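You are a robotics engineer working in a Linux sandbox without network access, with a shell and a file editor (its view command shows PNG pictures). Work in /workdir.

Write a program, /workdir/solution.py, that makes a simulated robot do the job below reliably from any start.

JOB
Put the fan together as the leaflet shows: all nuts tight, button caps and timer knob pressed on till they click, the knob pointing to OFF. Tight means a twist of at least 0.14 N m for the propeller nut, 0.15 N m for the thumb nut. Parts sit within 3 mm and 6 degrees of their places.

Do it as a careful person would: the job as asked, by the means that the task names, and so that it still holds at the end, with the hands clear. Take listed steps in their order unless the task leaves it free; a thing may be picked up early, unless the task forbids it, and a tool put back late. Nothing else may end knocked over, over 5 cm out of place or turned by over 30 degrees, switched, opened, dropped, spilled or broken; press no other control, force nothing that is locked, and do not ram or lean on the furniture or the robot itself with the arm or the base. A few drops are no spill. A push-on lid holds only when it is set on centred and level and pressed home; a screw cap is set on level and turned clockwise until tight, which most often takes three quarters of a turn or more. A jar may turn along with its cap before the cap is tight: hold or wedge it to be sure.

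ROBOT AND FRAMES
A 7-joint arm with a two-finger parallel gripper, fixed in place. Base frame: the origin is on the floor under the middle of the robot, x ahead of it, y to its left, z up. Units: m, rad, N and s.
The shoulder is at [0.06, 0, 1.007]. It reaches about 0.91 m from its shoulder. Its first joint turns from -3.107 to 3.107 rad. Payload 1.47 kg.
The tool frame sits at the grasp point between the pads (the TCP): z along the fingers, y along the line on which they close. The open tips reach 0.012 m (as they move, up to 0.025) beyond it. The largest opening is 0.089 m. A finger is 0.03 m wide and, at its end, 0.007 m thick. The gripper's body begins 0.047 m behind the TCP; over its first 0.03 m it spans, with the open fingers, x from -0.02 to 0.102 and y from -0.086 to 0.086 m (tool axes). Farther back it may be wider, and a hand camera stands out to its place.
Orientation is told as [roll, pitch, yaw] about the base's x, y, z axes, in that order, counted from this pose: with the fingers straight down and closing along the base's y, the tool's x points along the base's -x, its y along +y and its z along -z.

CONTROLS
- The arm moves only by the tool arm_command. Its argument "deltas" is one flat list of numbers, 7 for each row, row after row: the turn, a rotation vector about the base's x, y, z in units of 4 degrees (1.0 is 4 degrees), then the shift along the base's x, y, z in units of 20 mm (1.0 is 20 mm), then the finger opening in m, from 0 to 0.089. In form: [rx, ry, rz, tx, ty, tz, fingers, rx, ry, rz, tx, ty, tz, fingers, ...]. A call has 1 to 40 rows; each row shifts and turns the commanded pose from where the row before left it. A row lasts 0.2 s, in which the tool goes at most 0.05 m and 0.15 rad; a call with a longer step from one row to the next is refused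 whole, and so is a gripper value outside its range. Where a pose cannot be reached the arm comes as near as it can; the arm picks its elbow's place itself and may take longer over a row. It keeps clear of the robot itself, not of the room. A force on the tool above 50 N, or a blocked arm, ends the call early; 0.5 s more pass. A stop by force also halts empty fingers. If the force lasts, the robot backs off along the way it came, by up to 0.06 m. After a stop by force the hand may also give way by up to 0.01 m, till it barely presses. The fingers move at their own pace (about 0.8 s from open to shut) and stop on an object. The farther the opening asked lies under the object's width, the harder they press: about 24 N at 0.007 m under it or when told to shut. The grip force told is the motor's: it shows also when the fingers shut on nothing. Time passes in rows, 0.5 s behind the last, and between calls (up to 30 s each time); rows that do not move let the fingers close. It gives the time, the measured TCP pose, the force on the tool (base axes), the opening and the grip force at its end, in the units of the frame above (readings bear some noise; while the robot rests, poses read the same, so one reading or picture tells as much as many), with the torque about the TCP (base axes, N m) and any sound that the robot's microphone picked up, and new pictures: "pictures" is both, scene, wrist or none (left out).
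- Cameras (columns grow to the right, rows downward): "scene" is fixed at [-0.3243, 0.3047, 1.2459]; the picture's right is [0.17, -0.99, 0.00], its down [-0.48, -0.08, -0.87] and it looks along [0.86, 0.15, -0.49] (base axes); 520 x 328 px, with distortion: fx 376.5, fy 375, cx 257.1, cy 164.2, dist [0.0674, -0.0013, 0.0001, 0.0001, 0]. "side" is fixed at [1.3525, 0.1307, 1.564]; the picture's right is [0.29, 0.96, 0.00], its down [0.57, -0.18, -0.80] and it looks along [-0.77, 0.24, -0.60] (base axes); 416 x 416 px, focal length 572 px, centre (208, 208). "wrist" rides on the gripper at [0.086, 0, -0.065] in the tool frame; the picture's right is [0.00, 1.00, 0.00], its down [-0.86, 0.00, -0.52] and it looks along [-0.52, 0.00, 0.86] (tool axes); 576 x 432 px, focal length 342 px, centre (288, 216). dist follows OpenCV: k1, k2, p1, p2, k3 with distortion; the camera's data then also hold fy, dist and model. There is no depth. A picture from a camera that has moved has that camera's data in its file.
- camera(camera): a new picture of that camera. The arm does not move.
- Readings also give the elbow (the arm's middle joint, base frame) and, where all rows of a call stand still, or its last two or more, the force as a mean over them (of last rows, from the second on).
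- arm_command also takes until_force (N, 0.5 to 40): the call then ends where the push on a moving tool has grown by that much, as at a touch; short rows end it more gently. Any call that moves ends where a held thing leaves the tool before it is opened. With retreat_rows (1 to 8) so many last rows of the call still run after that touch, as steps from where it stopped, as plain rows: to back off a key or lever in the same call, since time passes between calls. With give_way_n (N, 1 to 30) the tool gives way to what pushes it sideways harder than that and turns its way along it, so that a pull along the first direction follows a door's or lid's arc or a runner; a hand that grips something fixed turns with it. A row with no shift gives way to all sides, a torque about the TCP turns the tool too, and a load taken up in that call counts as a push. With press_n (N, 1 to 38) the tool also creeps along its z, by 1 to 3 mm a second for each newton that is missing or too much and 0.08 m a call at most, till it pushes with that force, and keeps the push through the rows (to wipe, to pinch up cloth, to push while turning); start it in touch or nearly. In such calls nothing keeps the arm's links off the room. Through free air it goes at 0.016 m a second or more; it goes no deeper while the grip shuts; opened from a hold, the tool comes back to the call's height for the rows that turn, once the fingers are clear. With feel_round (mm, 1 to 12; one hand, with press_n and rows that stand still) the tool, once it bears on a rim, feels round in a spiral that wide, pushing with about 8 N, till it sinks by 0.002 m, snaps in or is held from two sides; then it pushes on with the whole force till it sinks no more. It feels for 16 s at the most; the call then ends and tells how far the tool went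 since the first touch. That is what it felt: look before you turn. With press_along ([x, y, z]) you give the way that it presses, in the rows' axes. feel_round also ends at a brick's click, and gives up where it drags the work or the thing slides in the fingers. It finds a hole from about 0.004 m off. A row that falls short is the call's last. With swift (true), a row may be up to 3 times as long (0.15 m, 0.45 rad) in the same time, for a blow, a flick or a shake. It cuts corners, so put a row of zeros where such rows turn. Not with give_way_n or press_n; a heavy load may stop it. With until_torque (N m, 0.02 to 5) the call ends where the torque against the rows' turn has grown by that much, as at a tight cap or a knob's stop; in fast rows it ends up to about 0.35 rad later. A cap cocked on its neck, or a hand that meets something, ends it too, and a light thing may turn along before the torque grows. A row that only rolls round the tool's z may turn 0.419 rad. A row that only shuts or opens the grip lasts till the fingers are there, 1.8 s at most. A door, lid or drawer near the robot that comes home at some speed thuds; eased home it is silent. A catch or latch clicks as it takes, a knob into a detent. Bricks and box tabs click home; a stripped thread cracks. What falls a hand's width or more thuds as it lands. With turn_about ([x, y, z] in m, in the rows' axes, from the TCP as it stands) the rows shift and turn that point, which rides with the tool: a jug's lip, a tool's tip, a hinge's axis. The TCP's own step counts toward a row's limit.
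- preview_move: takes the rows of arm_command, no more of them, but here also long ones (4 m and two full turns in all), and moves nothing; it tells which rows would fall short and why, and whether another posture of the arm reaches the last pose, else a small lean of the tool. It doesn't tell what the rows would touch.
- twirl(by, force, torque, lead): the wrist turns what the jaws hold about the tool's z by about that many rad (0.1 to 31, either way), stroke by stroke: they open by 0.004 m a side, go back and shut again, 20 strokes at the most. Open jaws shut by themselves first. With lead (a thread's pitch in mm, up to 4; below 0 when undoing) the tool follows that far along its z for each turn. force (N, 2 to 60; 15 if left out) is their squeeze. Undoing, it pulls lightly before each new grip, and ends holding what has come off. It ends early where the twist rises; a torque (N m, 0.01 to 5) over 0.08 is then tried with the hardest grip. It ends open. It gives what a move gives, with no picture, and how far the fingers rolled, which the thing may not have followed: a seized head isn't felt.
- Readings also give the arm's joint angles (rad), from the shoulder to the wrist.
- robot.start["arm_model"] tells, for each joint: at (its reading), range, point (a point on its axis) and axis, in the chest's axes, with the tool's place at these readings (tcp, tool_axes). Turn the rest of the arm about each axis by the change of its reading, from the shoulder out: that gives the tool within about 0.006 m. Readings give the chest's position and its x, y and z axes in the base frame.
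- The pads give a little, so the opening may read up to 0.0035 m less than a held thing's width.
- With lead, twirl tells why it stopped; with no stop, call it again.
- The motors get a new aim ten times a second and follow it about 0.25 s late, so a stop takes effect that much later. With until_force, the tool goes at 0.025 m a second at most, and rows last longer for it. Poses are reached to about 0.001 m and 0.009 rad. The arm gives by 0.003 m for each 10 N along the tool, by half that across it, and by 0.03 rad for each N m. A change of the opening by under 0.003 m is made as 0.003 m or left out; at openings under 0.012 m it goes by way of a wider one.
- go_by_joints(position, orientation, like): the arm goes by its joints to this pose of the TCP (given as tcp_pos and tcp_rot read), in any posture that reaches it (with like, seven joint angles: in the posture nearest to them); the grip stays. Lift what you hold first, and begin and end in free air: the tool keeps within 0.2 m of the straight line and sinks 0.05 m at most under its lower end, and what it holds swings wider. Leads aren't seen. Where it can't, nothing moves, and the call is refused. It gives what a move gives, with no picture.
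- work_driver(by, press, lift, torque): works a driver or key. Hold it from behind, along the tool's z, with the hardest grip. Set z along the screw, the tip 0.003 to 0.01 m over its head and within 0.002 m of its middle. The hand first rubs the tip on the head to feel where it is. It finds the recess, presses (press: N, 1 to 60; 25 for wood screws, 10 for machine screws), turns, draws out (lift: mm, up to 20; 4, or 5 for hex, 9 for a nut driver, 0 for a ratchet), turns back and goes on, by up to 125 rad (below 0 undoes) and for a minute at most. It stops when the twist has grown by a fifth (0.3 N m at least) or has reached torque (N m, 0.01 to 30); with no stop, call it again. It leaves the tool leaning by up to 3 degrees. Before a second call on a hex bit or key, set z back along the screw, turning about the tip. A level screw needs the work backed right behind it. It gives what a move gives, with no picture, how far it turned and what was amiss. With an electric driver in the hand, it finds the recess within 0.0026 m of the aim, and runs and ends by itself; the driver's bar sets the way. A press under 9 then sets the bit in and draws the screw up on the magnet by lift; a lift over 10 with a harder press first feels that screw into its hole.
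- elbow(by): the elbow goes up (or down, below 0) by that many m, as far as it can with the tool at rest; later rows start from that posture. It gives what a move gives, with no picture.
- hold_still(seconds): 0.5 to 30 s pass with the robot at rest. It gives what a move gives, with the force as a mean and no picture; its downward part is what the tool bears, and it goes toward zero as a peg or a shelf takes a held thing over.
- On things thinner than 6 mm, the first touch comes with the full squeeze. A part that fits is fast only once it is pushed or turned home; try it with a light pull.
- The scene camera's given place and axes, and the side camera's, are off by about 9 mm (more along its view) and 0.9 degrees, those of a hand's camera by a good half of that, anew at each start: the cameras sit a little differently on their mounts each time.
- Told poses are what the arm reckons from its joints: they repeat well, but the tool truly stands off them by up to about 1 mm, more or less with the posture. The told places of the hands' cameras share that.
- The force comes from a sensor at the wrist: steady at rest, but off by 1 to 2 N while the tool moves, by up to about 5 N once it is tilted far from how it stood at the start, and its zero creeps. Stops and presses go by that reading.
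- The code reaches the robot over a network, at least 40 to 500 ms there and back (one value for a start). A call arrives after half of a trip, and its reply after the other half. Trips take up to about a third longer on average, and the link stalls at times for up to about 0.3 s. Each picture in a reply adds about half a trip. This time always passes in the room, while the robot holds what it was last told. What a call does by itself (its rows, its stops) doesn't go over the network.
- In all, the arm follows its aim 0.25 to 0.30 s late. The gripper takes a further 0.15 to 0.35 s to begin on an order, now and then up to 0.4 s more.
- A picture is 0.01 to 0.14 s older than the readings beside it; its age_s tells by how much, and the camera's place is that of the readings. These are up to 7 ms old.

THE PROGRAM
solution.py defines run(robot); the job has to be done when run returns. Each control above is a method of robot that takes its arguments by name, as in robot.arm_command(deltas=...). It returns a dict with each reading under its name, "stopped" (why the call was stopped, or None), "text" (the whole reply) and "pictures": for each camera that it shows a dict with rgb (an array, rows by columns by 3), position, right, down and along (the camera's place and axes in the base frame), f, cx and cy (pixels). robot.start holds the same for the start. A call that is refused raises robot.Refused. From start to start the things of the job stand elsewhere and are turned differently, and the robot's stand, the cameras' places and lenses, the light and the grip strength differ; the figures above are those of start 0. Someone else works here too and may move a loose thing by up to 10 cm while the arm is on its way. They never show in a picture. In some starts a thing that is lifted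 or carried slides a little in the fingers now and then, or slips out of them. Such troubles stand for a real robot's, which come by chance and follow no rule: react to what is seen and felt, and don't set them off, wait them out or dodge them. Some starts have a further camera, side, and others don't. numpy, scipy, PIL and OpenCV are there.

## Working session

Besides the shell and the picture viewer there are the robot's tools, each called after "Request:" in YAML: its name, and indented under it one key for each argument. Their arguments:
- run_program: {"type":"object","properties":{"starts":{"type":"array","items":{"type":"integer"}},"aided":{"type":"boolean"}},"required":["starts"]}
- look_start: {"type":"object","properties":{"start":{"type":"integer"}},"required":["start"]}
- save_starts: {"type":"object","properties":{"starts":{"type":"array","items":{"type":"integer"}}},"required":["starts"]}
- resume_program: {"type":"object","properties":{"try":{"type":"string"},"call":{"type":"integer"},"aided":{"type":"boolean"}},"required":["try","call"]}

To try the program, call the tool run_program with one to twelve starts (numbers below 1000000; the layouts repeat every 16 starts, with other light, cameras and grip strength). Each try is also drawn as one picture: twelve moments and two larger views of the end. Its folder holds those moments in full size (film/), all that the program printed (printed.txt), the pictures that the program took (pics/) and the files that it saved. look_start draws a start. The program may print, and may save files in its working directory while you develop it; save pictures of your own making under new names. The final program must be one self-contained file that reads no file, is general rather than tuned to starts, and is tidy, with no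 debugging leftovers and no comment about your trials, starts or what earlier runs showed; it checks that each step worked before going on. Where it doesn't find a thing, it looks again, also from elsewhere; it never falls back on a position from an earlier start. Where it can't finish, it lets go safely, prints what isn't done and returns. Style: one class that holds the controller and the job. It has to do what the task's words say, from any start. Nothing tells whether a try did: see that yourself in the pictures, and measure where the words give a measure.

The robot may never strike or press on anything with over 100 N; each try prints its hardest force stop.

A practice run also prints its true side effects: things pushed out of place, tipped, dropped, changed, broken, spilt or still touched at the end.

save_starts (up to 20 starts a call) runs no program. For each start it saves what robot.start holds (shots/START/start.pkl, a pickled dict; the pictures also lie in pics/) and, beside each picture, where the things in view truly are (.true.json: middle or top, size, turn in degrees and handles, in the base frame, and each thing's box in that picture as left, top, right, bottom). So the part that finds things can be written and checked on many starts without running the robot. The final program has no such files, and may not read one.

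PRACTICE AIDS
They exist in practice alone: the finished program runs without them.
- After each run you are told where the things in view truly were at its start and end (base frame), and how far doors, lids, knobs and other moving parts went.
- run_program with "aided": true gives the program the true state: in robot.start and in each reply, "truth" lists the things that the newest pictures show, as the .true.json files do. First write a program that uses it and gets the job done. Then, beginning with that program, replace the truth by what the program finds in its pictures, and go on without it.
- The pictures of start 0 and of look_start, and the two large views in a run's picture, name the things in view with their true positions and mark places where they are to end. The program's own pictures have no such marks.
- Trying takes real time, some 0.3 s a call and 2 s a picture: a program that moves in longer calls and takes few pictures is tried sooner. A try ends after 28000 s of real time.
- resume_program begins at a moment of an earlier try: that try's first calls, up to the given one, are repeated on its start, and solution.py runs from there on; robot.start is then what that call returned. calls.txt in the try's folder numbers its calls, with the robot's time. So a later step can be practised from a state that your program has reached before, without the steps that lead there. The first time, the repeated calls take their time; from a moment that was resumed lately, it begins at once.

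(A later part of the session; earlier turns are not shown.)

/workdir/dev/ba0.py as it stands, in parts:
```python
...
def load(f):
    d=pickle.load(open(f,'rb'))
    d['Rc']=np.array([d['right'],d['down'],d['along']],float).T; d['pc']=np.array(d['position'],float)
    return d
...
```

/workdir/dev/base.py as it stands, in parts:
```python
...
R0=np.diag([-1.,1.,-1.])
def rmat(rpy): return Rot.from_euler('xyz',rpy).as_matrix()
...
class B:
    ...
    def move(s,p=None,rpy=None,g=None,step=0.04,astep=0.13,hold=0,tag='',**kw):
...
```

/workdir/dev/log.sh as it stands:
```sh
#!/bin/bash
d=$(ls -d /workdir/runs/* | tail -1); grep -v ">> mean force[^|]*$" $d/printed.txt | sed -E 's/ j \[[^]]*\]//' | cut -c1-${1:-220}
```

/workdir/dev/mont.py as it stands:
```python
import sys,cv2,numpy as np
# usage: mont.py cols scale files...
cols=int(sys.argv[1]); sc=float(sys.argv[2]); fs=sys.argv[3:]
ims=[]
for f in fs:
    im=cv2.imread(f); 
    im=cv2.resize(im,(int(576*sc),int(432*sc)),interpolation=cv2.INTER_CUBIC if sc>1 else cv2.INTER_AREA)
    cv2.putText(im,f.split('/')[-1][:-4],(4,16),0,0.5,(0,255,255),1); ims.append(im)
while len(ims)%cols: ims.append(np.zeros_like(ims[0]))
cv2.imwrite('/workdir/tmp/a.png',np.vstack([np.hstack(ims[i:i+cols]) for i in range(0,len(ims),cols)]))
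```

```bash
cd /workdir; dev/log.sh 200 | head -34
```

```text
back t 738.7 p [0.3566, 0.6271, 0.8496] r [0.003, 0.351, -1.164] F [1.6, 2.1, 0.4] T [-0.05, -0.08, -0.04] op 0.0237 20.1  
turn0 t 741.7 p [0.354, 0.6275, 0.8495] r [0.0, 0.354, -2.388] F [0.3, 1.5, 0.4] T [-0.01, -0.05, -0.19] op 0.0232 18.7 STOP stopped in row 11: the torque grew by the amount asked; the commanded pose 
   truth thumb nut [0.356, 0.629, 0.821] -69.0 0 [0.81, 0.832] {}
back t 746.8 p [0.3568, 0.6264, 0.8501] r [0.003, 0.347, -1.15] F [-1.5, -0.4, 0.3] T [-0.08, -0.03, 0.01] op 0.0248 22.4  
t: 748.4
tcp_pos: [0.3568, 0.6264, 0.8501]
tcp_rot: [0.003, 0.347, -1.15]
force: [-2.1, -0.5, 0.2]
mean force: [-1.86, -0.3, 0.19]
ft_torque: [-0.08, -0.05, 0.01]
opening: 0.0248
finger_force: 22.7
joint angles: [0.749, 0.787, 0.431, 1.4, -0.028, 0.796, -0.942]
elbow: [0.222, 0.1799, 1.1801]
chest position: [-0.0, -0.0001, 1.007]
chest axes: [[1.0, 0.0, 0.0], [0.0, 1.0, 0.0], [0.0, 0.0, 1.0]]
step0 t 749.8 p [0.3565, 0.6263, 0.85] r [0.004, 0.347, -1.253] F [0.0, 1.5, 0.2] T [-0.03, 0.03, 0.06] op 0.0248 22.9  
    [0.08, 0.02]
step1 t 753.4 p [0.3562, 0.6268, 0.8499] r [0.002, 0.349, -1.355] F [0.0, 1.7, 0.0] T [-0.12, -0.09, 0.1] op 0.0248 22.2  
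    [0.02, -0.05]
step2 t 757.0 p [0.3563, 0.6262, 0.8499] r [0.002, 0.351, -1.452] F [0.3, 1.9, 0.0] T [-0.11, 0.08, -0.06] op 0.0244 21.0  
    [-0.06, -0.08]
   truth thumb nut [0.356, 0.629, 0.821] -70.0 0 [0.81, 0.832] {}
   truth fan housing [0.312, 0.559, 0.781] -1.0 0 [0.74, 0.823] {}
step3 t 761.1 p [0.356, 0.6266, 0.8499] r [0.0, 0.351, -1.559] F [0.4, 3.1, 0.1] T [-0.03, 0.03, -0.1] op 0.0237 19.9  
    [-0.05, -0.06]
step4 t 765.4 p [0.3552, 0.626, 0.85] r [0.0, 0.351, -1.653] F [-0.1, 0.8, 0.4] T [-0.11, -0.02, 0.06] op 0.0232 23.7  
    [0.09, 0.03]
step5 t 769.0 p [0.3549, 0.6261, 0.85] r [0.0, 0.351, -1.747] F [-0.2, 0.7, 0.1] T [-0.13, -0.13, 0.12] op 0.0232 23.5  
    [0.13, 0.05]
   truth thumb nut [0.356, 0.629, 0.821] -77.0 0 [0.81, 0.832] {}
   truth fan housing [0.312, 0.559, 0.781] -1.0 0 [0.74, 0.823] {}
step6 t 773.1 p [0.3547, 0.6261, 0.8498] r [0.002, 0.351, -1.847] F [0.1, 0.0, 0.1] T [-0.01, 0.06, 0.14] op 0.0232 23.1  
    [0.09, 0.01]
```

```bash
cd /workdir; python3 - <<'EOF'
import pickle,cv2,numpy as np
for i in range(16):
    s=pickle.load(open(f'shots/{i}/start.pkl','rb'))
    p=s['pictures']['scene']
    if i==0: print({k:v for k,v in p.items() if k!='rgb'}, list(s), s['arm_model'])
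    hsv=cv2.cvtColor(cv2.GaussianBlur(p['rgb'],(0,0),1.2),cv2.COLOR_RGB2HSV)
    m=cv2.inRange(hsv,(78,90,35),(100,255,255))
    m=cv2.morphologyEx(m,cv2.MORPH_CLOSE,np.ones((5,5),np.uint8))
    n,lab,st,ce=cv2.connectedComponentsWithStats(m)
    o=np.argsort(-st[1:,4])[:3]+1
    K=np.array([[p['f'],0,p['cx']],[0,p.get('fy',p['f']),p['cy']],[0,0,1]])
    xy=cv2.undistortPoints(ce[o[0]].reshape(1,1,2),K,np.array(p.get('dist',[0]*5),float))[0,0]
    v=np.array([p['right'],p['down'],p['along']]).T@np.r_[xy,1]; c=np.array(p['position'])
    print(i,p.get('model'),p.get('dist'),st[o,4],(c+v*(0.79-c[2])/v[2]).round(3),s['tcp_pos'],np.round(s['joint angles'],1),list(s['pictures']))
EOF
```

```text
{'position': array([-0.3243,  0.3047,  1.2459]), 'right': array([ 0.1684, -0.9857,  0.    ]), 'down': array([-0.4795, -0.0819, -0.8737]), 'along': array([ 0.8612,  0.1472, -0.4865]), 'f': 376.5, 'cx': 257.1, 'cy': 164.2, 'fy': 375.0, 'dist': array([ 0.0674, -0.0013,  0.0001,  0.0001,  0.    ]), 'model': 'radial', 'age_s': 0.106} ['stopped', 'text', 't', 'tcp_pos', 'tcp_rot', 'force', 'ft_torque', 'opening', 'finger_force', 'joint angles', 'elbow', 'chest position', 'chest axes', 'pictures', 'arm_model'] {'at': [0.79378, -0.35849, 0.02094, 2.27224, 0.00785, 1.22714, -2.33071], 'range': [[-3.05433, 3.05433], [-2.02458, 2.05949], [-3.05433, 3.05433], [-0.05236, 3.15905], [-3.05433, 3.05433], [-1.65806, 3.10669], [-3.05433, 3.05433]], 'point': [[0.06, 0.0, 0.0], [0.06, 0.0, 0.0], [-0.0121, -0.0733, 0.2744], [0.0216, -0.0375, 0.2928], [0.2614, 0.2156, 0.2506], [0.2614, 0.2156, 0.2506], [0.3138, 0.2707, 0.1536]], 'axis': [[0.0, 0.0, 1.0], [-0.713, 0.7012, 0.0], [-0.246, -0.2502, 0.9364], [-0.7265, 0.6871, -0.0073], [0.6489, 0.6825, -0.3364], [-0.7247, 0.689, 0.0001], [0.0003, 0.0005, -1.0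]], 'slides': [False, False, False, False, False, False, False], 'tcp': [0.3138, 0.2708, 0.0038], 'tool_axes': [[-1.0, 0.0003, -0.0003], [0.0003, 1.0, 0.0005], [0.0003, 0.0005, -1.0]]}
0 radial [ 0.0674 -0.0013  0.0001  0.0001  0.    ] [6660  325   33] [0.253 0.562 0.79 ] [0.3139, 0.2708, 1.0108] [ 0.8 -0.4  0.   2.3  0.   1.2 -2.3] ['scene', 'wrist', 'side']
1 radial [ 0.0674 -0.0013  0.0001  0.0001  0.    ] [5414   40    4] [0.284 0.638 0.79 ] [0.4102, 0.2149, 1.0623] [ 0.9 -0.2 -0.3  2.  -0.1  1.4 -2.5] ['scene', 'wrist', 'side']
2 radial [ 0.0674 -0.0013  0.0001  0.0001  0.    ] [7397  243    1] [0.197 0.57  0.79 ] [-0.0002, 0.5, 1.0239] [ 1.7  0.1  0.   1.8  0.   1.3 -1.4] ['scene', 'wrist', 'side']
3 radial [ 0.0674 -0.0013  0.0001  0.0001  0.    ] [2996   14] [0.378 0.536 0.79 ] [0.1954, 0.3534, 1.0135] [ 1.2 -0.3 -0.   2.2 -0.   1.2 -1.9] ['scene', 'wrist', 'side']
4 radial [ 0.0674 -0.0013  0.0001  0.0001  0.    ] [6292  256] [0.209 0.603 0.79 ] [0.2667, 0.4228, 1.0618] [ 1.1 -0.   0.   1.8  0.   1.4 -2. ] ['scene', 'wrist', 'side']
5 radial [ 0.0674 -0.0013  0.0001  0.0001  0.    ] [6277  123] [0.327 0.528 0.79 ] [0.4135, 0.0572, 1.0391] [ 1.4 -0.8 -0.9  2.2 -0.6  1.5 -2.4] ['scene', 'wrist', 'side']
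6 radial [ 0.0674 -0.0013  0.0001  0.0001  0.    ] [5884    3] [0.208 0.553 0.79 ] [-0.1052, 0.5001, 1.0396] [ 1.9  0.2  0.   1.6 -0.   1.3 -1.2] ['scene', 'wrist', 'side']
7 radial [ 0.0674 -0.0013  0.0001  0.0001  0.    ] [4263   25   18] [0.428 0.507 0.79 ] [0.1817, 0.4512, 1.0872] [ 1.3 -0.   0.   1.7  0.   1.4 -1.8] ['scene', 'wrist', 'side']
8 radial [ 0.0674 -0.0013  0.0001  0.0001  0.    ] [3818   60    8] [0.412 0.564 0.79 ] [0.4951, 0.059, 1.0089] [ 1.6 -0.6 -1.2  2.  -0.5  1.4 -2.6] ['scene', 'wrist', 'side']
9 radial [ 0.0674 -0.0013  0.0001  0.0001  0.    ] [3478   69] [0.264 0.518 0.79 ] [0.4457, 0.1238, 1.0287] [ 1.2 -0.4 -0.8  2.1 -0.3  1.3 -2.6] ['scene', 'wrist', 'side']
10 radial [ 0.0674 -0.0013  0.0001  0.0001  0.    ] [5721] [0.262 0.568 0.79 ] [0.3666, 0.1374, 1.1025] [ 1.2 -0.6 -0.5  2.1 -0.3  1.6 -2.4] ['scene', 'wrist', 'side']
11 radial [ 0.0674 -0.0013  0.0001  0.0001  0.    ] [3859   61] [0.379 0.517 0.79 ] [0.4751, 0.2429, 1.0056] [ 0.4  0.   0.1  1.9 -0.   1.2 -2.6] ['scene', 'wrist', 'side']
12 radial [ 0.0674 -0.0013  0.0001  0.0001  0.    ] [3051   32    2] [0.243 0.585 0.79 ] [0.3928, 0.3628, 1.0641] [ 0.8  0.   0.   1.7  0.   1.4 -2.3] ['scene', 'wrist', 'side']
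13 radial [ 0.0674 -0.0013  0.0001  0.0001  0.    ] [2516    6] [0.184 0.58  0.79 ] [-0.2257, 0.4526, 1.0878] [ 1.3  0.3  1.   1.4 -0.3  1.5 -0.8] ['scene', 'wrist', 'side']
14 radial [ 0.0674 -0.0013  0.0001  0.0001  0.    ] [3614   29   22] [0.388 0.463 0.79 ] [0.1608, 0.4246, 1.036] [ 1.3 -0.1  0.   2.   0.   1.3 -1.8] ['scene', 'wrist', 'side']
15 radial [ 0.0674 -0.0013  0.0001  0.0001  0.    ] [4668   98] [0.465 0.558 0.79 ] [0.3599, 0.3739, 1.0094] [ 0.9  0.   0.   1.9  0.   1.2 -2.2] ['scene', 'wrist', 'side']
```

```bash
cd /workdir; cat > dev/collect.py <<'EOF'
def teal(rgb):
    hsv=cv2.cvtColor(cv2.GaussianBlur(rgb,(0,0),1.2),cv2.COLOR_RGB2HSV)
    m=cv2.morphologyEx(cv2.inRange(hsv,(78,90,35),(100,255,255)),cv2.MORPH_CLOSE,np.ones((5,5),np.uint8))
    n,lab,st,ce=cv2.connectedComponentsWithStats(m); k=1+st[1:,4].argmax()
    return np.argwhere(lab==k)[:,::-1].astype(float)
def drop(p,uv,z):
    v=np.c_[(uv-[p['cx'],p['cy']])/p['f'],np.ones(len(uv))]@np.array([p['right'],p['down'],p['along']]); c=np.array(p['position'])
    return (c+v*((z-c[2])/v[:,2:]))[:,:2]
def out(xy): return np.arctan2(xy[1],xy[0]-0.06)-np.pi
def run(robot):
    b=B(robot); b.yaw=0.0
    def go(f,pt,yaw,lean,*a):
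        R=rmat([0,lean,yaw])@R0
        if f=='cam': p=np.array(pt)-R@np.array([0.086,0,-0.065])
        elif f=='look': p=np.array(pt)-R@np.array([-0.5176,0,0.8556])*a[0]-R@np.array([0.086,0,-0.065])
        else: p=np.array(pt)
        if abs(yaw-b.yaw)>2.5: b.move((b.p+p)/2,[0,lean,(yaw+b.yaw)/2])
        b.move(p,[0,lean,yaw],hold=1,step=0.048,astep=0.14); b.yaw=yaw
    T={}
    def snap(n):
        o=b.snap(n)
        for t in o['truth']: T[(t['name'],round(t['centre'][0],2),round(t['centre'][1],2))]=t
        return o['pictures']['wrist']
    sc=robot.start['pictures']['scene']; c=drop(sc,teal(sc['rgb']),0.79).mean(0)
    go('cam',[*c,1.12],out(c),0.544); p=snap('a0')
    c=np.array(cv2.minAreaRect(drop(p,teal(p['rgb']),0.805).astype(np.float32))[0]); S=c-[0.0275,0]; print('S',S)
    for i,(d,dy) in enumerate([((0.29,-0.07),0),((0.17,-0.22),0),((-0.04,-0.22),0),((-0.22,-0.17),0),((-0.20,0.0),0)]):
        q=S+d; go('cam',[*q,1.06],out(q)+dy,0.544); snap(f's{i}')
    for i,(d,dy,lean,dist) in enumerate([((0.0,0),1.6,0.1,0.24),((0.09,0),0.8,0.3,0.17),((0.03,0),0,0.544,0.22),((0.09,0),-0.8,0.3,0.17),((0.02,0),-1.6,0.1,0.24)]):
        q=S+d; go('look',[*q,0.805],out(q)+dy,lean,dist); snap(f'h{i}')
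    L=sorted([t for t in T.values() if any(w in t['name'] for w in('thumb','button','knob','spacer','propeller','grille'))],key=lambda t:t['centre'][0])
    b.g=0.045
    for i,t in enumerate(L):
        q=np.array(t['centre'][:2]); r=np.hypot(q[0]-0.06,q[1])
        if 'grille' in t['name'] or 'orange' in t['name']: go('look',[*q,0.755],out(q),0.5,0.24)
        else: go('tcp',[*q,0.905],out(q)+np.random.uniform(-1.2,1.2),0 if r<0.66 else 0.3)
        snap(f'p{i}')
EOF
cat dev/base.py dev/collect.py > solution.py
```

```text
(no output)
```

Request:
run_program:
  starts: [17,18,21,24]
  aided: true

```text
start 17: the program ran to its end; ended at 54 s after 46 calls; force stops 0; side effects: none; picture: runs/024_start17/film.png
truly, at the start (base frame, m): shaft spacer middle [0.262, 0.456, 0.745], turned -172.0 degrees; orange propeller middle [0.638, 0.484, 0.75], turned -105.0 degrees; front grille middle [0.554, 0.686, 0.757], turned 2.0 degrees; propeller nut middle [0.093, 0.481, 0.748], turned -150.0 degrees; thumb nut middle [0.509, 0.467, 0.751], turned -148.0 degrees; thumb nut middle [0.139, 0.65, 0.751], turned 141.0 degrees; thumb nut middle [0.355, 0.439, 0.751], turned 80.0 degrees; thumb nut middle [0.169, 0.508, 0.751], turned -109.0 degrees; red button cap middle [0.283, 0.537, 0.747], turned 9.0 degrees; white button cap middle [0.468, 0.556, 0.747], turned 17.0 degrees; blue button cap middle [0.15, 0.583, 0.747], turned 166.0 degrees; timer knob middle [0.397, 0.514, 0.749], turned -111.0 degrees; filler cap middle [0.045, 0.51, 0.748], turned 0.0 degrees; smoke cap middle [0.09, 0.59, 0.754], turned 0.0 degrees; cork seal middle [-0.025, 0.51, 0.744], turned 0.0 degrees; fan housing middle [0.313, 0.665, 0.781], turned 0.0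 degrees
truly, at the end (base frame, m): shaft spacer middle [0.262, 0.456, 0.745], turned -172.0 degrees; orange propeller middle [0.638, 0.484, 0.75], turned -105.0 degrees; front grille middle [0.554, 0.686, 0.757], turned 2.0 degrees; propeller nut middle [0.093, 0.481, 0.748], turned -150.0 degrees; thumb nut middle [0.509, 0.467, 0.751], turned -148.0 degrees; thumb nut middle [0.139, 0.65, 0.751], turned 141.0 degrees; thumb nut middle [0.355, 0.439, 0.751], turned 80.0 degrees; thumb nut middle [0.169, 0.508, 0.751], turned -109.0 degrees; red button cap middle [0.283, 0.537, 0.747], turned 9.0 degrees; white button cap middle [0.468, 0.556, 0.747], turned 17.0 degrees; blue button cap middle [0.15, 0.583, 0.747], turned 166.0 degrees; timer knob middle [0.397, 0.514, 0.749], turned -111.0 degrees; fan housing middle [0.313, 0.665, 0.781], turned 0.0 degrees
0.541, -1.927] F [0.4, 0.2, 0.0] T [-0.01, 0.04, 0.03] op 0.0888 0.0 j [1.32, 0.43, -0.11, 1.83, 0.12, 0.35, -0.08]  
 t 25.6 p [0.3504, 0.6633, 0.8808] r [0.0, 0.295, -2.803] F [-0.2, 0.4, 0.0] T [-0.06, -0.03, -0.01] op 0.0888 0.2 j [1.45, 0.89, -0.41, 1.1, 0.1, 1.0, 0.83]  
 t 27.4 p [0.3306, 0.6614, 0.9278] r [-0.017, 0.147, 2.962] F [0.2, 0.0, -0.4] T [0.0, 0.0, 0.0] op 0.0888 0.2 j [1.29, 1.19, -0.38, 0.33, 0.22, 1.6, 1.34]  
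     >> out of reach, approached as far as the arm can: row 5 (row 5: the arm is stretched; short by 0.008 m and 0.087 rad)
 t 30.7 p [0.0925, 0.4806, 0.9048] r [0.004, 0.005, -1.967] F [-0.5, 0.3, 0.0] T [-0.04, -0.06, 0.0] op 0.0448 0.1 j [1.63, 0.11, -0.13, 2.1, 0.01, 0.93, 0.32]  
 t 32.7 p [0.1392, 0.6502, 0.9052] r [-0.004, 0.003, -2.166] F [-0.2, 0.0, 0.2] T [0.01, -0.04, 0.0] op 0.0448 0.0 j [1.56, 0.71, -0.17, 1.22, 0.12, 1.22, 0.41]  
 t 34.8 p [0.1496, 0.5823, 0.9046] r [0.002, 0.002, -2.749] F [-0.4, -0.3, 0.0] T [0.04, -0.06, 0.0] op 0.0448 0.1 j [1.68, 0.47, -0.32, 1.61, 0.16, 1.08, 0.92]  
 t 36.2 p [0.1688, 0.5077, 0.9048] r [0.002, 0.002, -2.74] F [0.0, 0.3, 0.0] T [-0.05, 0.0, -0.01] op 0.0448 0.1 j [1.68, 0.24, -0.34, 1.94, 0.09, 0.98, 0.89]  
 t 37.9 p [0.262, 0.456, 0.9052] r [0.0, 0.002, -2.33] F [-0.3, 0.4, -0.1] T [-0.06, -0.06, 0.01] op 0.0448 0.0 j [1.5, 0.17, -0.36, 2.03, 0.07, 0.95, 0.29]  
 t 39.5 p [0.2824, 0.5374, 0.9048] r [0.0, 0.0, -2.122] F [-0.2, 0.3, 0.3] T [-0.04, -0.04, 0.0] op 0.0448 0.0 j [1.46, 0.45, -0.34, 1.65, 0.17, 1.07, 0.05]  
 t 42.1 p [0.3548, 0.4389, 0.9046] r [0.0, 0.002, 3.129] F [-0.2, 0.1, -0.1] T [-0.01, -0.03, 0.0] op 0.0448 0.1 j [1.47, 0.29, -0.53, 1.9, 0.17, 0.99, 0.87]  
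 t 43.7 p [0.3961, 0.5137, 0.9052] r [0.002, 0.005, -2.932] F [-0.2, 0.0, 0.1] T [0.0, -0.04, 0.01] op 0.0448 0.0 j [1.35, 0.59, -0.47, 1.48, 0.28, 1.14, 0.62]  
 t 47.3 p [0.4685, 0.5553, 0.9051] r [0.003, 0.304, -1.264] F [0.2, 0.2, 0.0] T [-0.03, 0.02, 0.02] op 0.0448 0.0 j [0.91, 0.7, -0.06, 1.28, 0.35, 1.02, -1.18]  
 t 49.8 p [0.5098, 0.4663, 0.9055] r [-0.002, 0.002, -2.1] F [-0.4, 0.1, -0.2] T [-0.02, -0.05, 0.0] op 0.0448 0.1 j [1.03, 0.7, -0.35, 1.26, 0.24, 1.22, -0.36]  
 t 52.0 p [0.5349, 0.6585, 0.8963] r [0.003, 0.501, -2.189] F [0.1, 0.3, 0.3] T [-0.04, 0.02, 0.0] op 0.0448 0.0 j [1.07, 1.04, -0.28, 0.87, 0.31, 0.76, -0.13]  
 t 54.1 p [0.6127, 0.4614, 0.8967] r [0.007, 0.504, -2.438] F [-0.1, 0.1, -0.4] T [0.0, -0.05, -0.01] op 0.0448 0.1 j [0.99, 0.65, -0.35, 1.57, 0.4, 0.47, -0.26]

start 18: the program ran to its end; ended at 56 s after 46 calls; force stops 0; side effects: none; picture: runs/024_start18/film.png
truly, at the start (base frame, m): shaft spacer middle [0.06, 0.371, 0.745], turned 87.0 degrees; orange propeller middle [0.542, 0.419, 0.75], turned 80.0 degrees; front grille middle [0.5, 0.613, 0.757], turned 0.0 degrees; propeller nut middle [0.054, 0.422, 0.748], turned 26.0 degrees; thumb nut middle [0.152, 0.342, 0.751], turned -89.0 degrees; thumb nut middle [0.107, 0.505, 0.751], turned 101.0 degrees; thumb nut middle [0.126, 0.424, 0.751], turned 158.0 degrees; thumb nut middle [0.228, 0.364, 0.751], turned -6.0 degrees; red button cap middle [0.418, 0.424, 0.747], turned 156.0 degrees; white button cap middle [0.433, 0.49, 0.747], turned 14.0 degrees; blue button cap middle [0.259, 0.425, 0.747], turned 22.0 degrees; timer knob middle [0.398, 0.374, 0.749], turned 71.0 degrees; fan housing middle [0.263, 0.565, 0.781], turned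 0.0 degrees; smoke cap middle [0.04, 0.49, 0.754], turned 0.0 degrees; glass chimney middle [0.045, 0.63, 0.802], turned 0.0 degrees; leaflet middle [0.335, 0.794, 0.873], turned 0.0 degrees
truly, at the end (base frame, m): shaft spacer middle [0.06, 0.371, 0.745], turned 87.0 degrees; orange propeller middle [0.542, 0.419, 0.75], turned 80.0 degrees; front grille middle [0.5, 0.613, 0.757], turned 0.0 degrees; propeller nut middle [0.054, 0.422, 0.748], turned 26.0 degrees; thumb nut middle [0.152, 0.342, 0.751], turned -89.0 degrees; thumb nut middle [0.107, 0.505, 0.751], turned 101.0 degrees; thumb nut middle [0.126, 0.424, 0.751], turned 158.0 degrees; thumb nut middle [0.228, 0.364, 0.751], turned -6.0 degrees; red button cap middle [0.418, 0.424, 0.747], turned 156.0 degrees; white button cap middle [0.433, 0.49, 0.747], turned 14.0 degrees; blue button cap middle [0.259, 0.425, 0.747], turned 22.0 degrees; timer knob middle [0.398, 0.374, 0.749], turned 71.0 degrees; fan housing middle [0.263, 0.565, 0.781], turned 0.0 degrees; leaflet middle [0.335, 0.794, 0.873], turned 0.0 degrees
0.0889 0.0 j [1.08, 0.42, -0.03, 1.79, 0.36, 0.77, -1.13]  
 t 22.2 p [0.2463, 0.53, 0.9256] r [0.0, 0.541, -1.911] F [0.0, 0.2, 0.3] T [-0.06, -0.01, 0.0] op 0.0889 0.1 j [1.4, 0.09, -0.17, 2.3, 0.05, 0.21, -0.04]  
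 t 24.6 p [0.2983, 0.5592, 0.8829] r [-0.006, 0.298, -2.801] F [-0.3, 0.1, 0.1] T [-0.03, -0.03, -0.01] op 0.0889 0.1 j [1.61, 0.45, -0.43, 1.81, -0.07, 0.72, 0.94]  
 t 26.9 p [0.2717, 0.5588, 0.9487] r [0.004, 0.1, 2.789] F [0.0, 0.2, 0.4] T [-0.04, 0.0, 0.01] op 0.0889 0.1 j [1.61, 0.49, -0.47, 1.49, 0.12, 1.21, 1.5]  
 t 30.6 p [0.0544, 0.4204, 0.9058] r [-0.005, 0.004, -1.714] F [-0.3, -0.4, 0.3] T [0.05, -0.05, 0.0] op 0.0454 0.0 j [1.74, -0.09, -0.15, 2.33, -0.01, 0.9, 0.16]  
 t 33.1 p [0.0607, 0.3694, 0.9054] r [0.002, -0.003, -0.761] F [0.2, 0.3, 0.1] T [-0.05, 0.04, -0.01] op 0.0454 0.1 j [1.86, -0.27, -0.28, 2.49, -0.1, 0.91, -0.73]  
 t 36.7 p [0.1084, 0.5037, 0.9059] r [0.0, -0.002, -2.521] F [0.0, 0.2, 0.0] T [-0.03, 0.0, 0.01] op 0.0454 0.0 j [1.8, 0.19, -0.35, 2.0, 0.08, 0.96, 0.79]  
 t 39.8 p [0.1269, 0.4224, 0.9056] r [0.001, -0.004, -1.164] F [-0.2, 0.2, 0.2] T [-0.04, -0.03, 0.0] op 0.0454 0.1 j [1.69, -0.06, -0.27, 2.3, -0.03, 0.91, -0.54]  
 t 41.8 p [0.1527, 0.3401, 0.906] r [-0.002, -0.002, -1.775] F [0.0, 0.2, 0.2] T [-0.03, -0.01, 0.01] op 0.0454 0.1 j [1.61, -0.33, -0.3, 2.54, -0.12, 0.92, 0.03]  
 t 43.2 p [0.2293, 0.3623, 0.9058] r [0.003, 0.0, -1.996] F [-0.4, 0.4, 0.3] T [-0.07, -0.06, 0.0] op 0.0454 0.0 j [1.52, -0.17, -0.38, 2.4, -0.08, 0.9, 0.05]  
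 t 45.1 p [0.2599, 0.4234, 0.9056] r [0.004, -0.002, -2.487] F [-0.2, -0.1, 0.0] T [0.01, -0.05, 0.01] op 0.0454 0.0 j [1.48, 0.07, -0.36, 2.15, 0.03, 0.93, 0.45]  
 t 47.0 p [0.3997, 0.3726, 0.9058] r [-0.004, -0.004, -2.756] F [-0.1, -0.1, 0.4] T [0.0, -0.03, 0.0] op 0.0454 0.1 j [1.35, 0.21, -0.55, 2.0, 0.14, 0.97, 0.35]  
 t 49.4 p [0.4196, 0.422, 0.9056] r [0.002, 0.0, -1.835] F [-0.4, -0.2, 0.4] T [0.02, -0.07, 0.01] op 0.0454 0.2 j [1.2, 0.36, -0.38, 1.78, 0.15, 1.03, -0.54]  
 t 51.5 p [0.4348, 0.4876, 0.9055] r [-0.002, 0.0, -1.265] F [0.1, 0.2, -0.2] T [-0.05, 0.0, 0.0] op 0.0454 0.0 j [1.12, 0.56, -0.27, 1.47, 0.16, 1.13, -1.06]  
 t 54.1 p [0.4819, 0.5831, 0.8972] r [-0.003, 0.504, -2.195] F [-0.1, -0.1, 0.5] T [-0.02, 0.0, 0.01] op 0.0454 0.1 j [1.26, 0.66, -0.39, 1.57, 0.45, 0.48, -0.29]  
 t 56.2 p [0.5187, 0.3939, 0.8975] r [-0.002, 0.502, -2.424] F [0.0, -0.2, 1.1] T [-0.05, 0.06, 0.0] op 0.0454 0.1 j [1.25, 0.32, -0.53, 2.1, 0.47, 0.29, -0.36]

start 21: the program ran to its end; ended at 64 s after 46 calls; force stops 0; side effects: none; picture: runs/024_start21/film.png
truly, at the start (base frame, m): shaft spacer middle [0.456, 0.408, 0.745], turned -2.0 degrees; orange propeller middle [0.66, 0.403, 0.75], turned -80.0 degrees; front grille middle [0.615, 0.591, 0.757], turned 3.0 degrees; propeller nut middle [0.259, 0.371, 0.748], turned 14.0 degrees; thumb nut middle [0.151, 0.436, 0.751], turned 107.0 degrees; thumb nut middle [0.32, 0.36, 0.751], turned -86.0 degrees; thumb nut middle [0.52, 0.367, 0.751], turned -50.0 degrees; thumb nut middle [0.213, 0.372, 0.751], turned 172.0 degrees; red button cap middle [0.537, 0.423, 0.747], turned 114.0 degrees; white button cap middle [0.207, 0.51, 0.747], turned 84.0 degrees; blue button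 cap middle [0.279, 0.422, 0.747], turned 118.0 degrees; timer knob middle [0.363, 0.426, 0.749], turned 52.0 degrees
truly, at the end (base frame, m): shaft spacer middle [0.456, 0.408, 0.745], turned -2.0 degrees; orange propeller middle [0.66, 0.403, 0.75], turned -80.0 degrees; front grille middle [0.615, 0.591, 0.757], turned 3.0 degrees; propeller nut middle [0.259, 0.371, 0.748], turned 14.0 degrees; thumb nut middle [0.151, 0.436, 0.751], turned 107.0 degrees; thumb nut middle [0.32, 0.36, 0.751], turned -86.0 degrees; thumb nut middle [0.52, 0.367, 0.751], turned -50.0 degrees; thumb nut middle [0.213, 0.372, 0.751], turned 172.0 degrees; red button cap middle [0.537, 0.423, 0.747], turned 114.0 degrees; white button cap middle [0.207, 0.51, 0.747], turned 84.0 degrees; blue button cap middle [0.279, 0.422, 0.747], turned 118.0 degrees; timer knob middle [0.363, 0.426, 0.749], turned 52.0 degrees; fan housing middle [0.363, 0.565, 0.781], turned 0.0 degrees
1 j [1.08, 0.59, -0.22, 1.54, 0.47, 0.88, -1.17]  
 t 24.4 p [0.3461, 0.5275, 0.9251] r [-0.001, 0.543, -2.072] F [0.0, 0.1, 0.3] T [-0.05, 0.0, -0.01] op 0.0887 0.0 j [1.52, 0.22, -0.44, 2.15, 0.28, 0.26, -0.2]  
 t 27.2 p [0.4034, 0.5582, 0.8828] r [-0.002, 0.301, -2.946] F [-0.1, 0.1, 0.6] T [-0.03, 0.02, -0.02] op 0.0887 0.2 j [1.64, 0.7, -0.72, 1.56, 0.28, 0.83, 0.72]  
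 t 29.9 p [0.3762, 0.5504, 0.948] r [-0.002, 0.101, 2.63] F [0.2, 0.3, 0.4] T [-0.06, 0.03, 0.0] op 0.0887 0.0 j [1.6, 0.74, -0.81, 1.25, 0.43, 1.33, 1.35]  
 t 32.5 p [0.1504, 0.4352, 0.9054] r [0.003, 0.003, -2.854] F [-0.1, 0.0, 0.3] T [0.01, -0.02, 0.0] op 0.0452 0.1 j [2.14, -0.01, -0.77, 2.24, -0.01, 0.92, 1.09]  
 t 36.2 p [0.2078, 0.5103, 0.9052] r [0.002, -0.002, -1.276] F [-0.1, 0.0, 0.0] T [-0.01, -0.02, 0.0] op 0.0452 0.1 j [1.85, 0.32, -0.62, 1.89, 0.21, 1.0, -0.72]  
 t 40.3 p [0.2132, 0.3712, 0.9055] r [0.002, -0.002, -3.107] F [-0.3, 0.3, 0.1] T [-0.07, -0.05, -0.01] op 0.0452 0.0 j [1.98, -0.21, -0.78, 2.38, -0.18, 0.92, 1.29]  
 t 42.7 p [0.2589, 0.3708, 0.9056] r [-0.005, 0.0, -2.521] F [-0.2, 0.3, 0.2] T [-0.05, -0.03, 0.0] op 0.0452 0.0 j [1.99, -0.14, -0.9, 2.32, -0.13, 0.91, 0.56]  
 t 45.4 p [0.2794, 0.4214, 0.9054] r [0.0, -0.004, -1.641] F [0.1, 0.1, 0.1] T [-0.02, 0.02, 0.01] op 0.0452 0.0 j [2.02, 0.15, -0.96, 2.12, 0.15, 0.95, -0.53]  
 t 47.6 p [0.32, 0.3592, 0.9054] r [-0.002, 0.0, -1.218] F [-0.1, 0.0, 0.4] T [-0.03, -0.01, 0.01] op 0.0452 0.0 j [1.94, -0.02, -0.99, 2.24, -0.02, 0.91, -0.96]  
 t 50.5 p [0.363, 0.4252, 0.9051] r [-0.002, -0.002, -2.252] F [-0.1, 0.0, 0.2] T [0.0, -0.03, 0.01] op 0.0452 0.0 j [1.87, 0.42, -1.04, 1.91, 0.42, 1.05, -0.23]  
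 t 52.5 p [0.4559, 0.4072, 0.905] r [-0.003, 0.002, -2.292] F [-0.1, 0.3, 0.3] T [-0.06, -0.02, -0.01] op 0.0452 0.1 j [1.58, 0.59, -0.97, 1.7, 0.53, 1.14, -0.39]  
 t 55.8 p [0.5201, 0.3661, 0.9051] r [-0.002, 0.0, 2.728] F [-0.2, 0.5, 0.3] T [-0.09, -0.04, 0.0] op 0.0452 0.1 j [1.49, 0.77, -1.12, 1.58, 0.72, 1.25, 0.66]  
 t 59.2 p [0.5371, 0.4221, 0.9056] r [-0.002, -0.003, -2.264] F [0.0, 0.3, 0.3] T [-0.05, -0.01, 0.0] op 0.0452 0.1 j [1.25, 0.79, -0.82, 1.3, 0.58, 1.29, -0.46]  
 t 61.3 p [0.5914, 0.5656, 0.8971] r [0.0, 0.498, -2.323] F [0.3, 0.6, 0.3] T [-0.1, 0.05, -0.01] op 0.0452 0.0 j [1.25, 0.97, -0.72, 1.17, 0.81, 0.74, -0.39]  
 t 63.6 p [0.6318, 0.3837, 0.8969] r [0.003, 0.503, -2.548] F [-0.1, 0.2, 0.5] T [-0.06, 0.01, -0.03] op 0.0452 0.1 j [1.3, 0.72, -0.85, 1.68, 0.92, 0.57, -0.58]

start 24: the program ran to its end; ended at 64 s after 47 calls; force stops 0; side effects: none; picture: runs/024_start24/film.png
truly, at the start (base frame, m): shaft spacer middle [0.429, 0.429, 0.745], turned -5.0 degrees; orange propeller middle [0.65, 0.478, 0.75], turned -74.0 degrees; front grille middle [0.6, 0.663, 0.757], turned 0.0 degrees; propeller nut middle [0.525, 0.457, 0.748], turned -4.0 degrees; thumb nut middle [0.314, 0.409, 0.751], turned -10.0 degrees; thumb nut middle [0.198, 0.561, 0.751], turned 35.0 degrees; thumb nut middle [0.357, 0.436, 0.751], turned 178.0 degrees; thumb nut middle [0.286, 0.458, 0.751], turned -85.0 degrees; red button cap middle [0.235, 0.453, 0.747], turned 84.0 degrees; white button cap middle [0.48, 0.468, 0.747], turned -71.0 degrees; blue button cap middle [0.354, 0.486, 0.747], turned 35.0 degrees; timer knob middle [0.408, 0.485, 0.749], turned 84.0 degrees; smoke cap middle [0.14, 0.54, 0.754], turned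 0.0 degrees; glass chimney middle [0.145, 0.68, 0.802], turned 0.0 degrees; filler cap middle [0.095, 0.46, 0.748], turned 0.0 degrees; fan housing middle [0.363, 0.615, 0.781], turned 0.0 degrees
truly, at the end (base frame, m): shaft spacer middle [0.429, 0.429, 0.745], turned -5.0 degrees; orange propeller middle [0.65, 0.478, 0.75], turned -74.0 degrees; front grille middle [0.6, 0.663, 0.757], turned 0.0 degrees; propeller nut middle [0.525, 0.457, 0.748], turned -4.0 degrees; thumb nut middle [0.314, 0.409, 0.751], turned -10.0 degrees; thumb nut middle [0.198, 0.561, 0.751], turned 35.0 degrees; thumb nut middle [0.357, 0.436, 0.751], turned 178.0 degrees; thumb nut middle [0.286, 0.458, 0.751], turned -85.0 degrees; red button cap middle [0.235, 0.453, 0.747], turned 84.0 degrees; white button cap middle [0.48, 0.468, 0.747], turned -71.0 degrees; blue button cap middle [0.354, 0.486, 0.747], turned 35.0 degrees; timer knob middle [0.408, 0.485, 0.749], turned 84.0 degrees; fan housing middle [0.363, 0.615, 0.781], turned 0.0 degrees; leaflet middle [0.435, 0.844, 0.873], turned 0.0 degrees
3] op 0.0888 0.1 j [1.42, 0.34, -0.31, 1.97, 0.29, 0.31, -0.21]  
 t 26.2 p [0.3997, 0.6079, 0.8833] r [0.0, 0.295, -2.904] F [-0.1, -0.1, 0.3] T [0.01, -0.02, 0.01] op 0.0888 0.0 j [1.54, 0.83, -0.63, 1.3, 0.27, 0.94, 0.74]  
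 t 28.7 p [0.3716, 0.6014, 0.9488] r [0.0, 0.099, 2.667] F [0.1, 0.2, 0.2] T [-0.03, 0.02, -0.01] op 0.0888 0.0 j [1.42, 0.91, -0.66, 0.87, 0.41, 1.48, 1.42]  
 t 32.2 p [0.2846, 0.5819, 0.9278] r [0.0, -0.002, -2.115] F [0.1, 0.2, 0.4] T [-0.03, 0.01, 0.0] op 0.0451 0.0 j [1.53, 0.61, -0.46, 1.37, 0.27, 1.23, 0.02]  
 t 35.3 p [0.1971, 0.5616, 0.9055] r [0.002, -0.003, -0.627] F [0.0, 0.1, 0.3] T [-0.02, 0.0, 0.0] op 0.0451 0.1 j [1.5, 0.42, -0.19, 1.67, 0.09, 1.06, -1.24]  
 t 38.2 p [0.2346, 0.4535, 0.906] r [-0.004, -0.002, -1.651] F [-0.2, 0.4, -0.1] T [-0.06, -0.03, 0.0] op 0.0451 0.1 j [1.52, 0.13, -0.33, 2.08, 0.05, 0.95, -0.33]  
 t 40.7 p [0.2854, 0.459, 0.9051] r [-0.003, -0.003, -2.485] F [-0.4, -0.3, 0.0] T [0.05, -0.05, 0.01] op 0.0451 0.0 j [1.55, 0.22, -0.47, 1.98, 0.13, 0.97, 0.36]  
 t 43.6 p [0.3132, 0.4094, 0.9063] r [-0.004, 0.0, -1.473] F [-0.2, 0.0, -0.1] T [0.0, -0.02, 0.0] op 0.0451 0.0 j [1.39, 0.12, -0.39, 2.09, 0.06, 0.94, -0.69]  
 t 45.3 p [0.3536, 0.4863, 0.9046] r [-0.005, -0.003, -1.468] F [0.1, -0.2, 0.0] T [0.03, 0.01, 0.01] op 0.0451 0.0 j [1.38, 0.41, -0.41, 1.71, 0.18, 1.06, -0.77]  
 t 47.2 p [0.3566, 0.4364, 0.9062] r [-0.002, 0.0, -1.182] F [0.1, 0.2, 0.1] T [-0.03, 0.0, 0.0] op 0.0451 0.0 j [1.33, 0.27, -0.39, 1.9, 0.12, 0.99, -1.07]  
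 t 49.1 p [0.4075, 0.486, 0.906] r [0.0, 0.0, -1.555] F [-0.3, 0.3, 0.2] T [-0.04, -0.06, 0.0] op 0.0451 0.1 j [1.27, 0.51, -0.41, 1.57, 0.22, 1.11, -0.77]  
 t 52.8 p [0.4292, 0.4292, 0.9057] r [-0.003, -0.002, 3.105] F [0.3, 0.5, 0.3] T [-0.06, 0.03, 0.01] op 0.0451 0.1 j [1.48, 0.48, -0.74, 1.72, 0.36, 1.08, 0.66]  
 t 56.9 p [0.4799, 0.4682, 0.906] r [-0.003, -0.003, -1.248] F [0.0, 0.0, -0.2] T [0.0, 0.0, 0.01] op 0.0451 0.0 j [1.1, 0.63, -0.37, 1.38, 0.23, 1.18, -1.18]  
 t 59.4 p [0.5245, 0.4574, 0.9062] r [-0.002, 0.002, -2.079] F [0.2, 0.5, 0.0] T [-0.07, 0.04, -0.01] op 0.0451 0.1 j [1.08, 0.74, -0.47, 1.22, 0.34, 1.25, -0.46]  
 t 61.6 p [0.5781, 0.6376, 0.8979] r [-0.002, 0.496, -2.251] F [-0.1, -0.3, 0.3] T [0.03, -0.03, 0.01] op 0.0451 0.0 j [1.04, 1.15, -0.43, 0.69, 0.48, 0.86, -0.16]  
 t 63.8 p [0.6231, 0.4571, 0.8977] r [-0.003, 0.497, -2.461] F [0.2, -0.1, 0.2] T [0.01, 0.01, 0.03] op 0.0451 0.1 j [1.08, 0.7, -0.5, 1.52, 0.57, 0.53, -0.35]
```

```bash
cd /workdir; ls runs | tail -4; grep -c . runs/*start17/printed.txt; grep -h -E "STOP|>> [^m]" runs/02[4-7]*/printed.txt | cut -c1-300
```

```text
024_start17
024_start18
024_start21
024_start24
26
     >> out of reach, approached as far as the arm can: row 10 (row 10: the arm is stretched; short by 0.008 m and 0.052 rad)
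     >> out of reach, approached as far as the arm can: row 5 (row 5: the arm is stretched; short by 0.008 m and 0.087 rad)
```

```bash
cd /workdir; (cat dev/base.py dev/collect.py; echo "print=lambda *a,**k:None") > solution.py; python3 dev/mont.py 4 0.8 runs/024_start17/my_{a0,s0,s1,s2,s3,s4,h0,h1,h2,h3,h4,p1}.png
```

```text
(no output)
```

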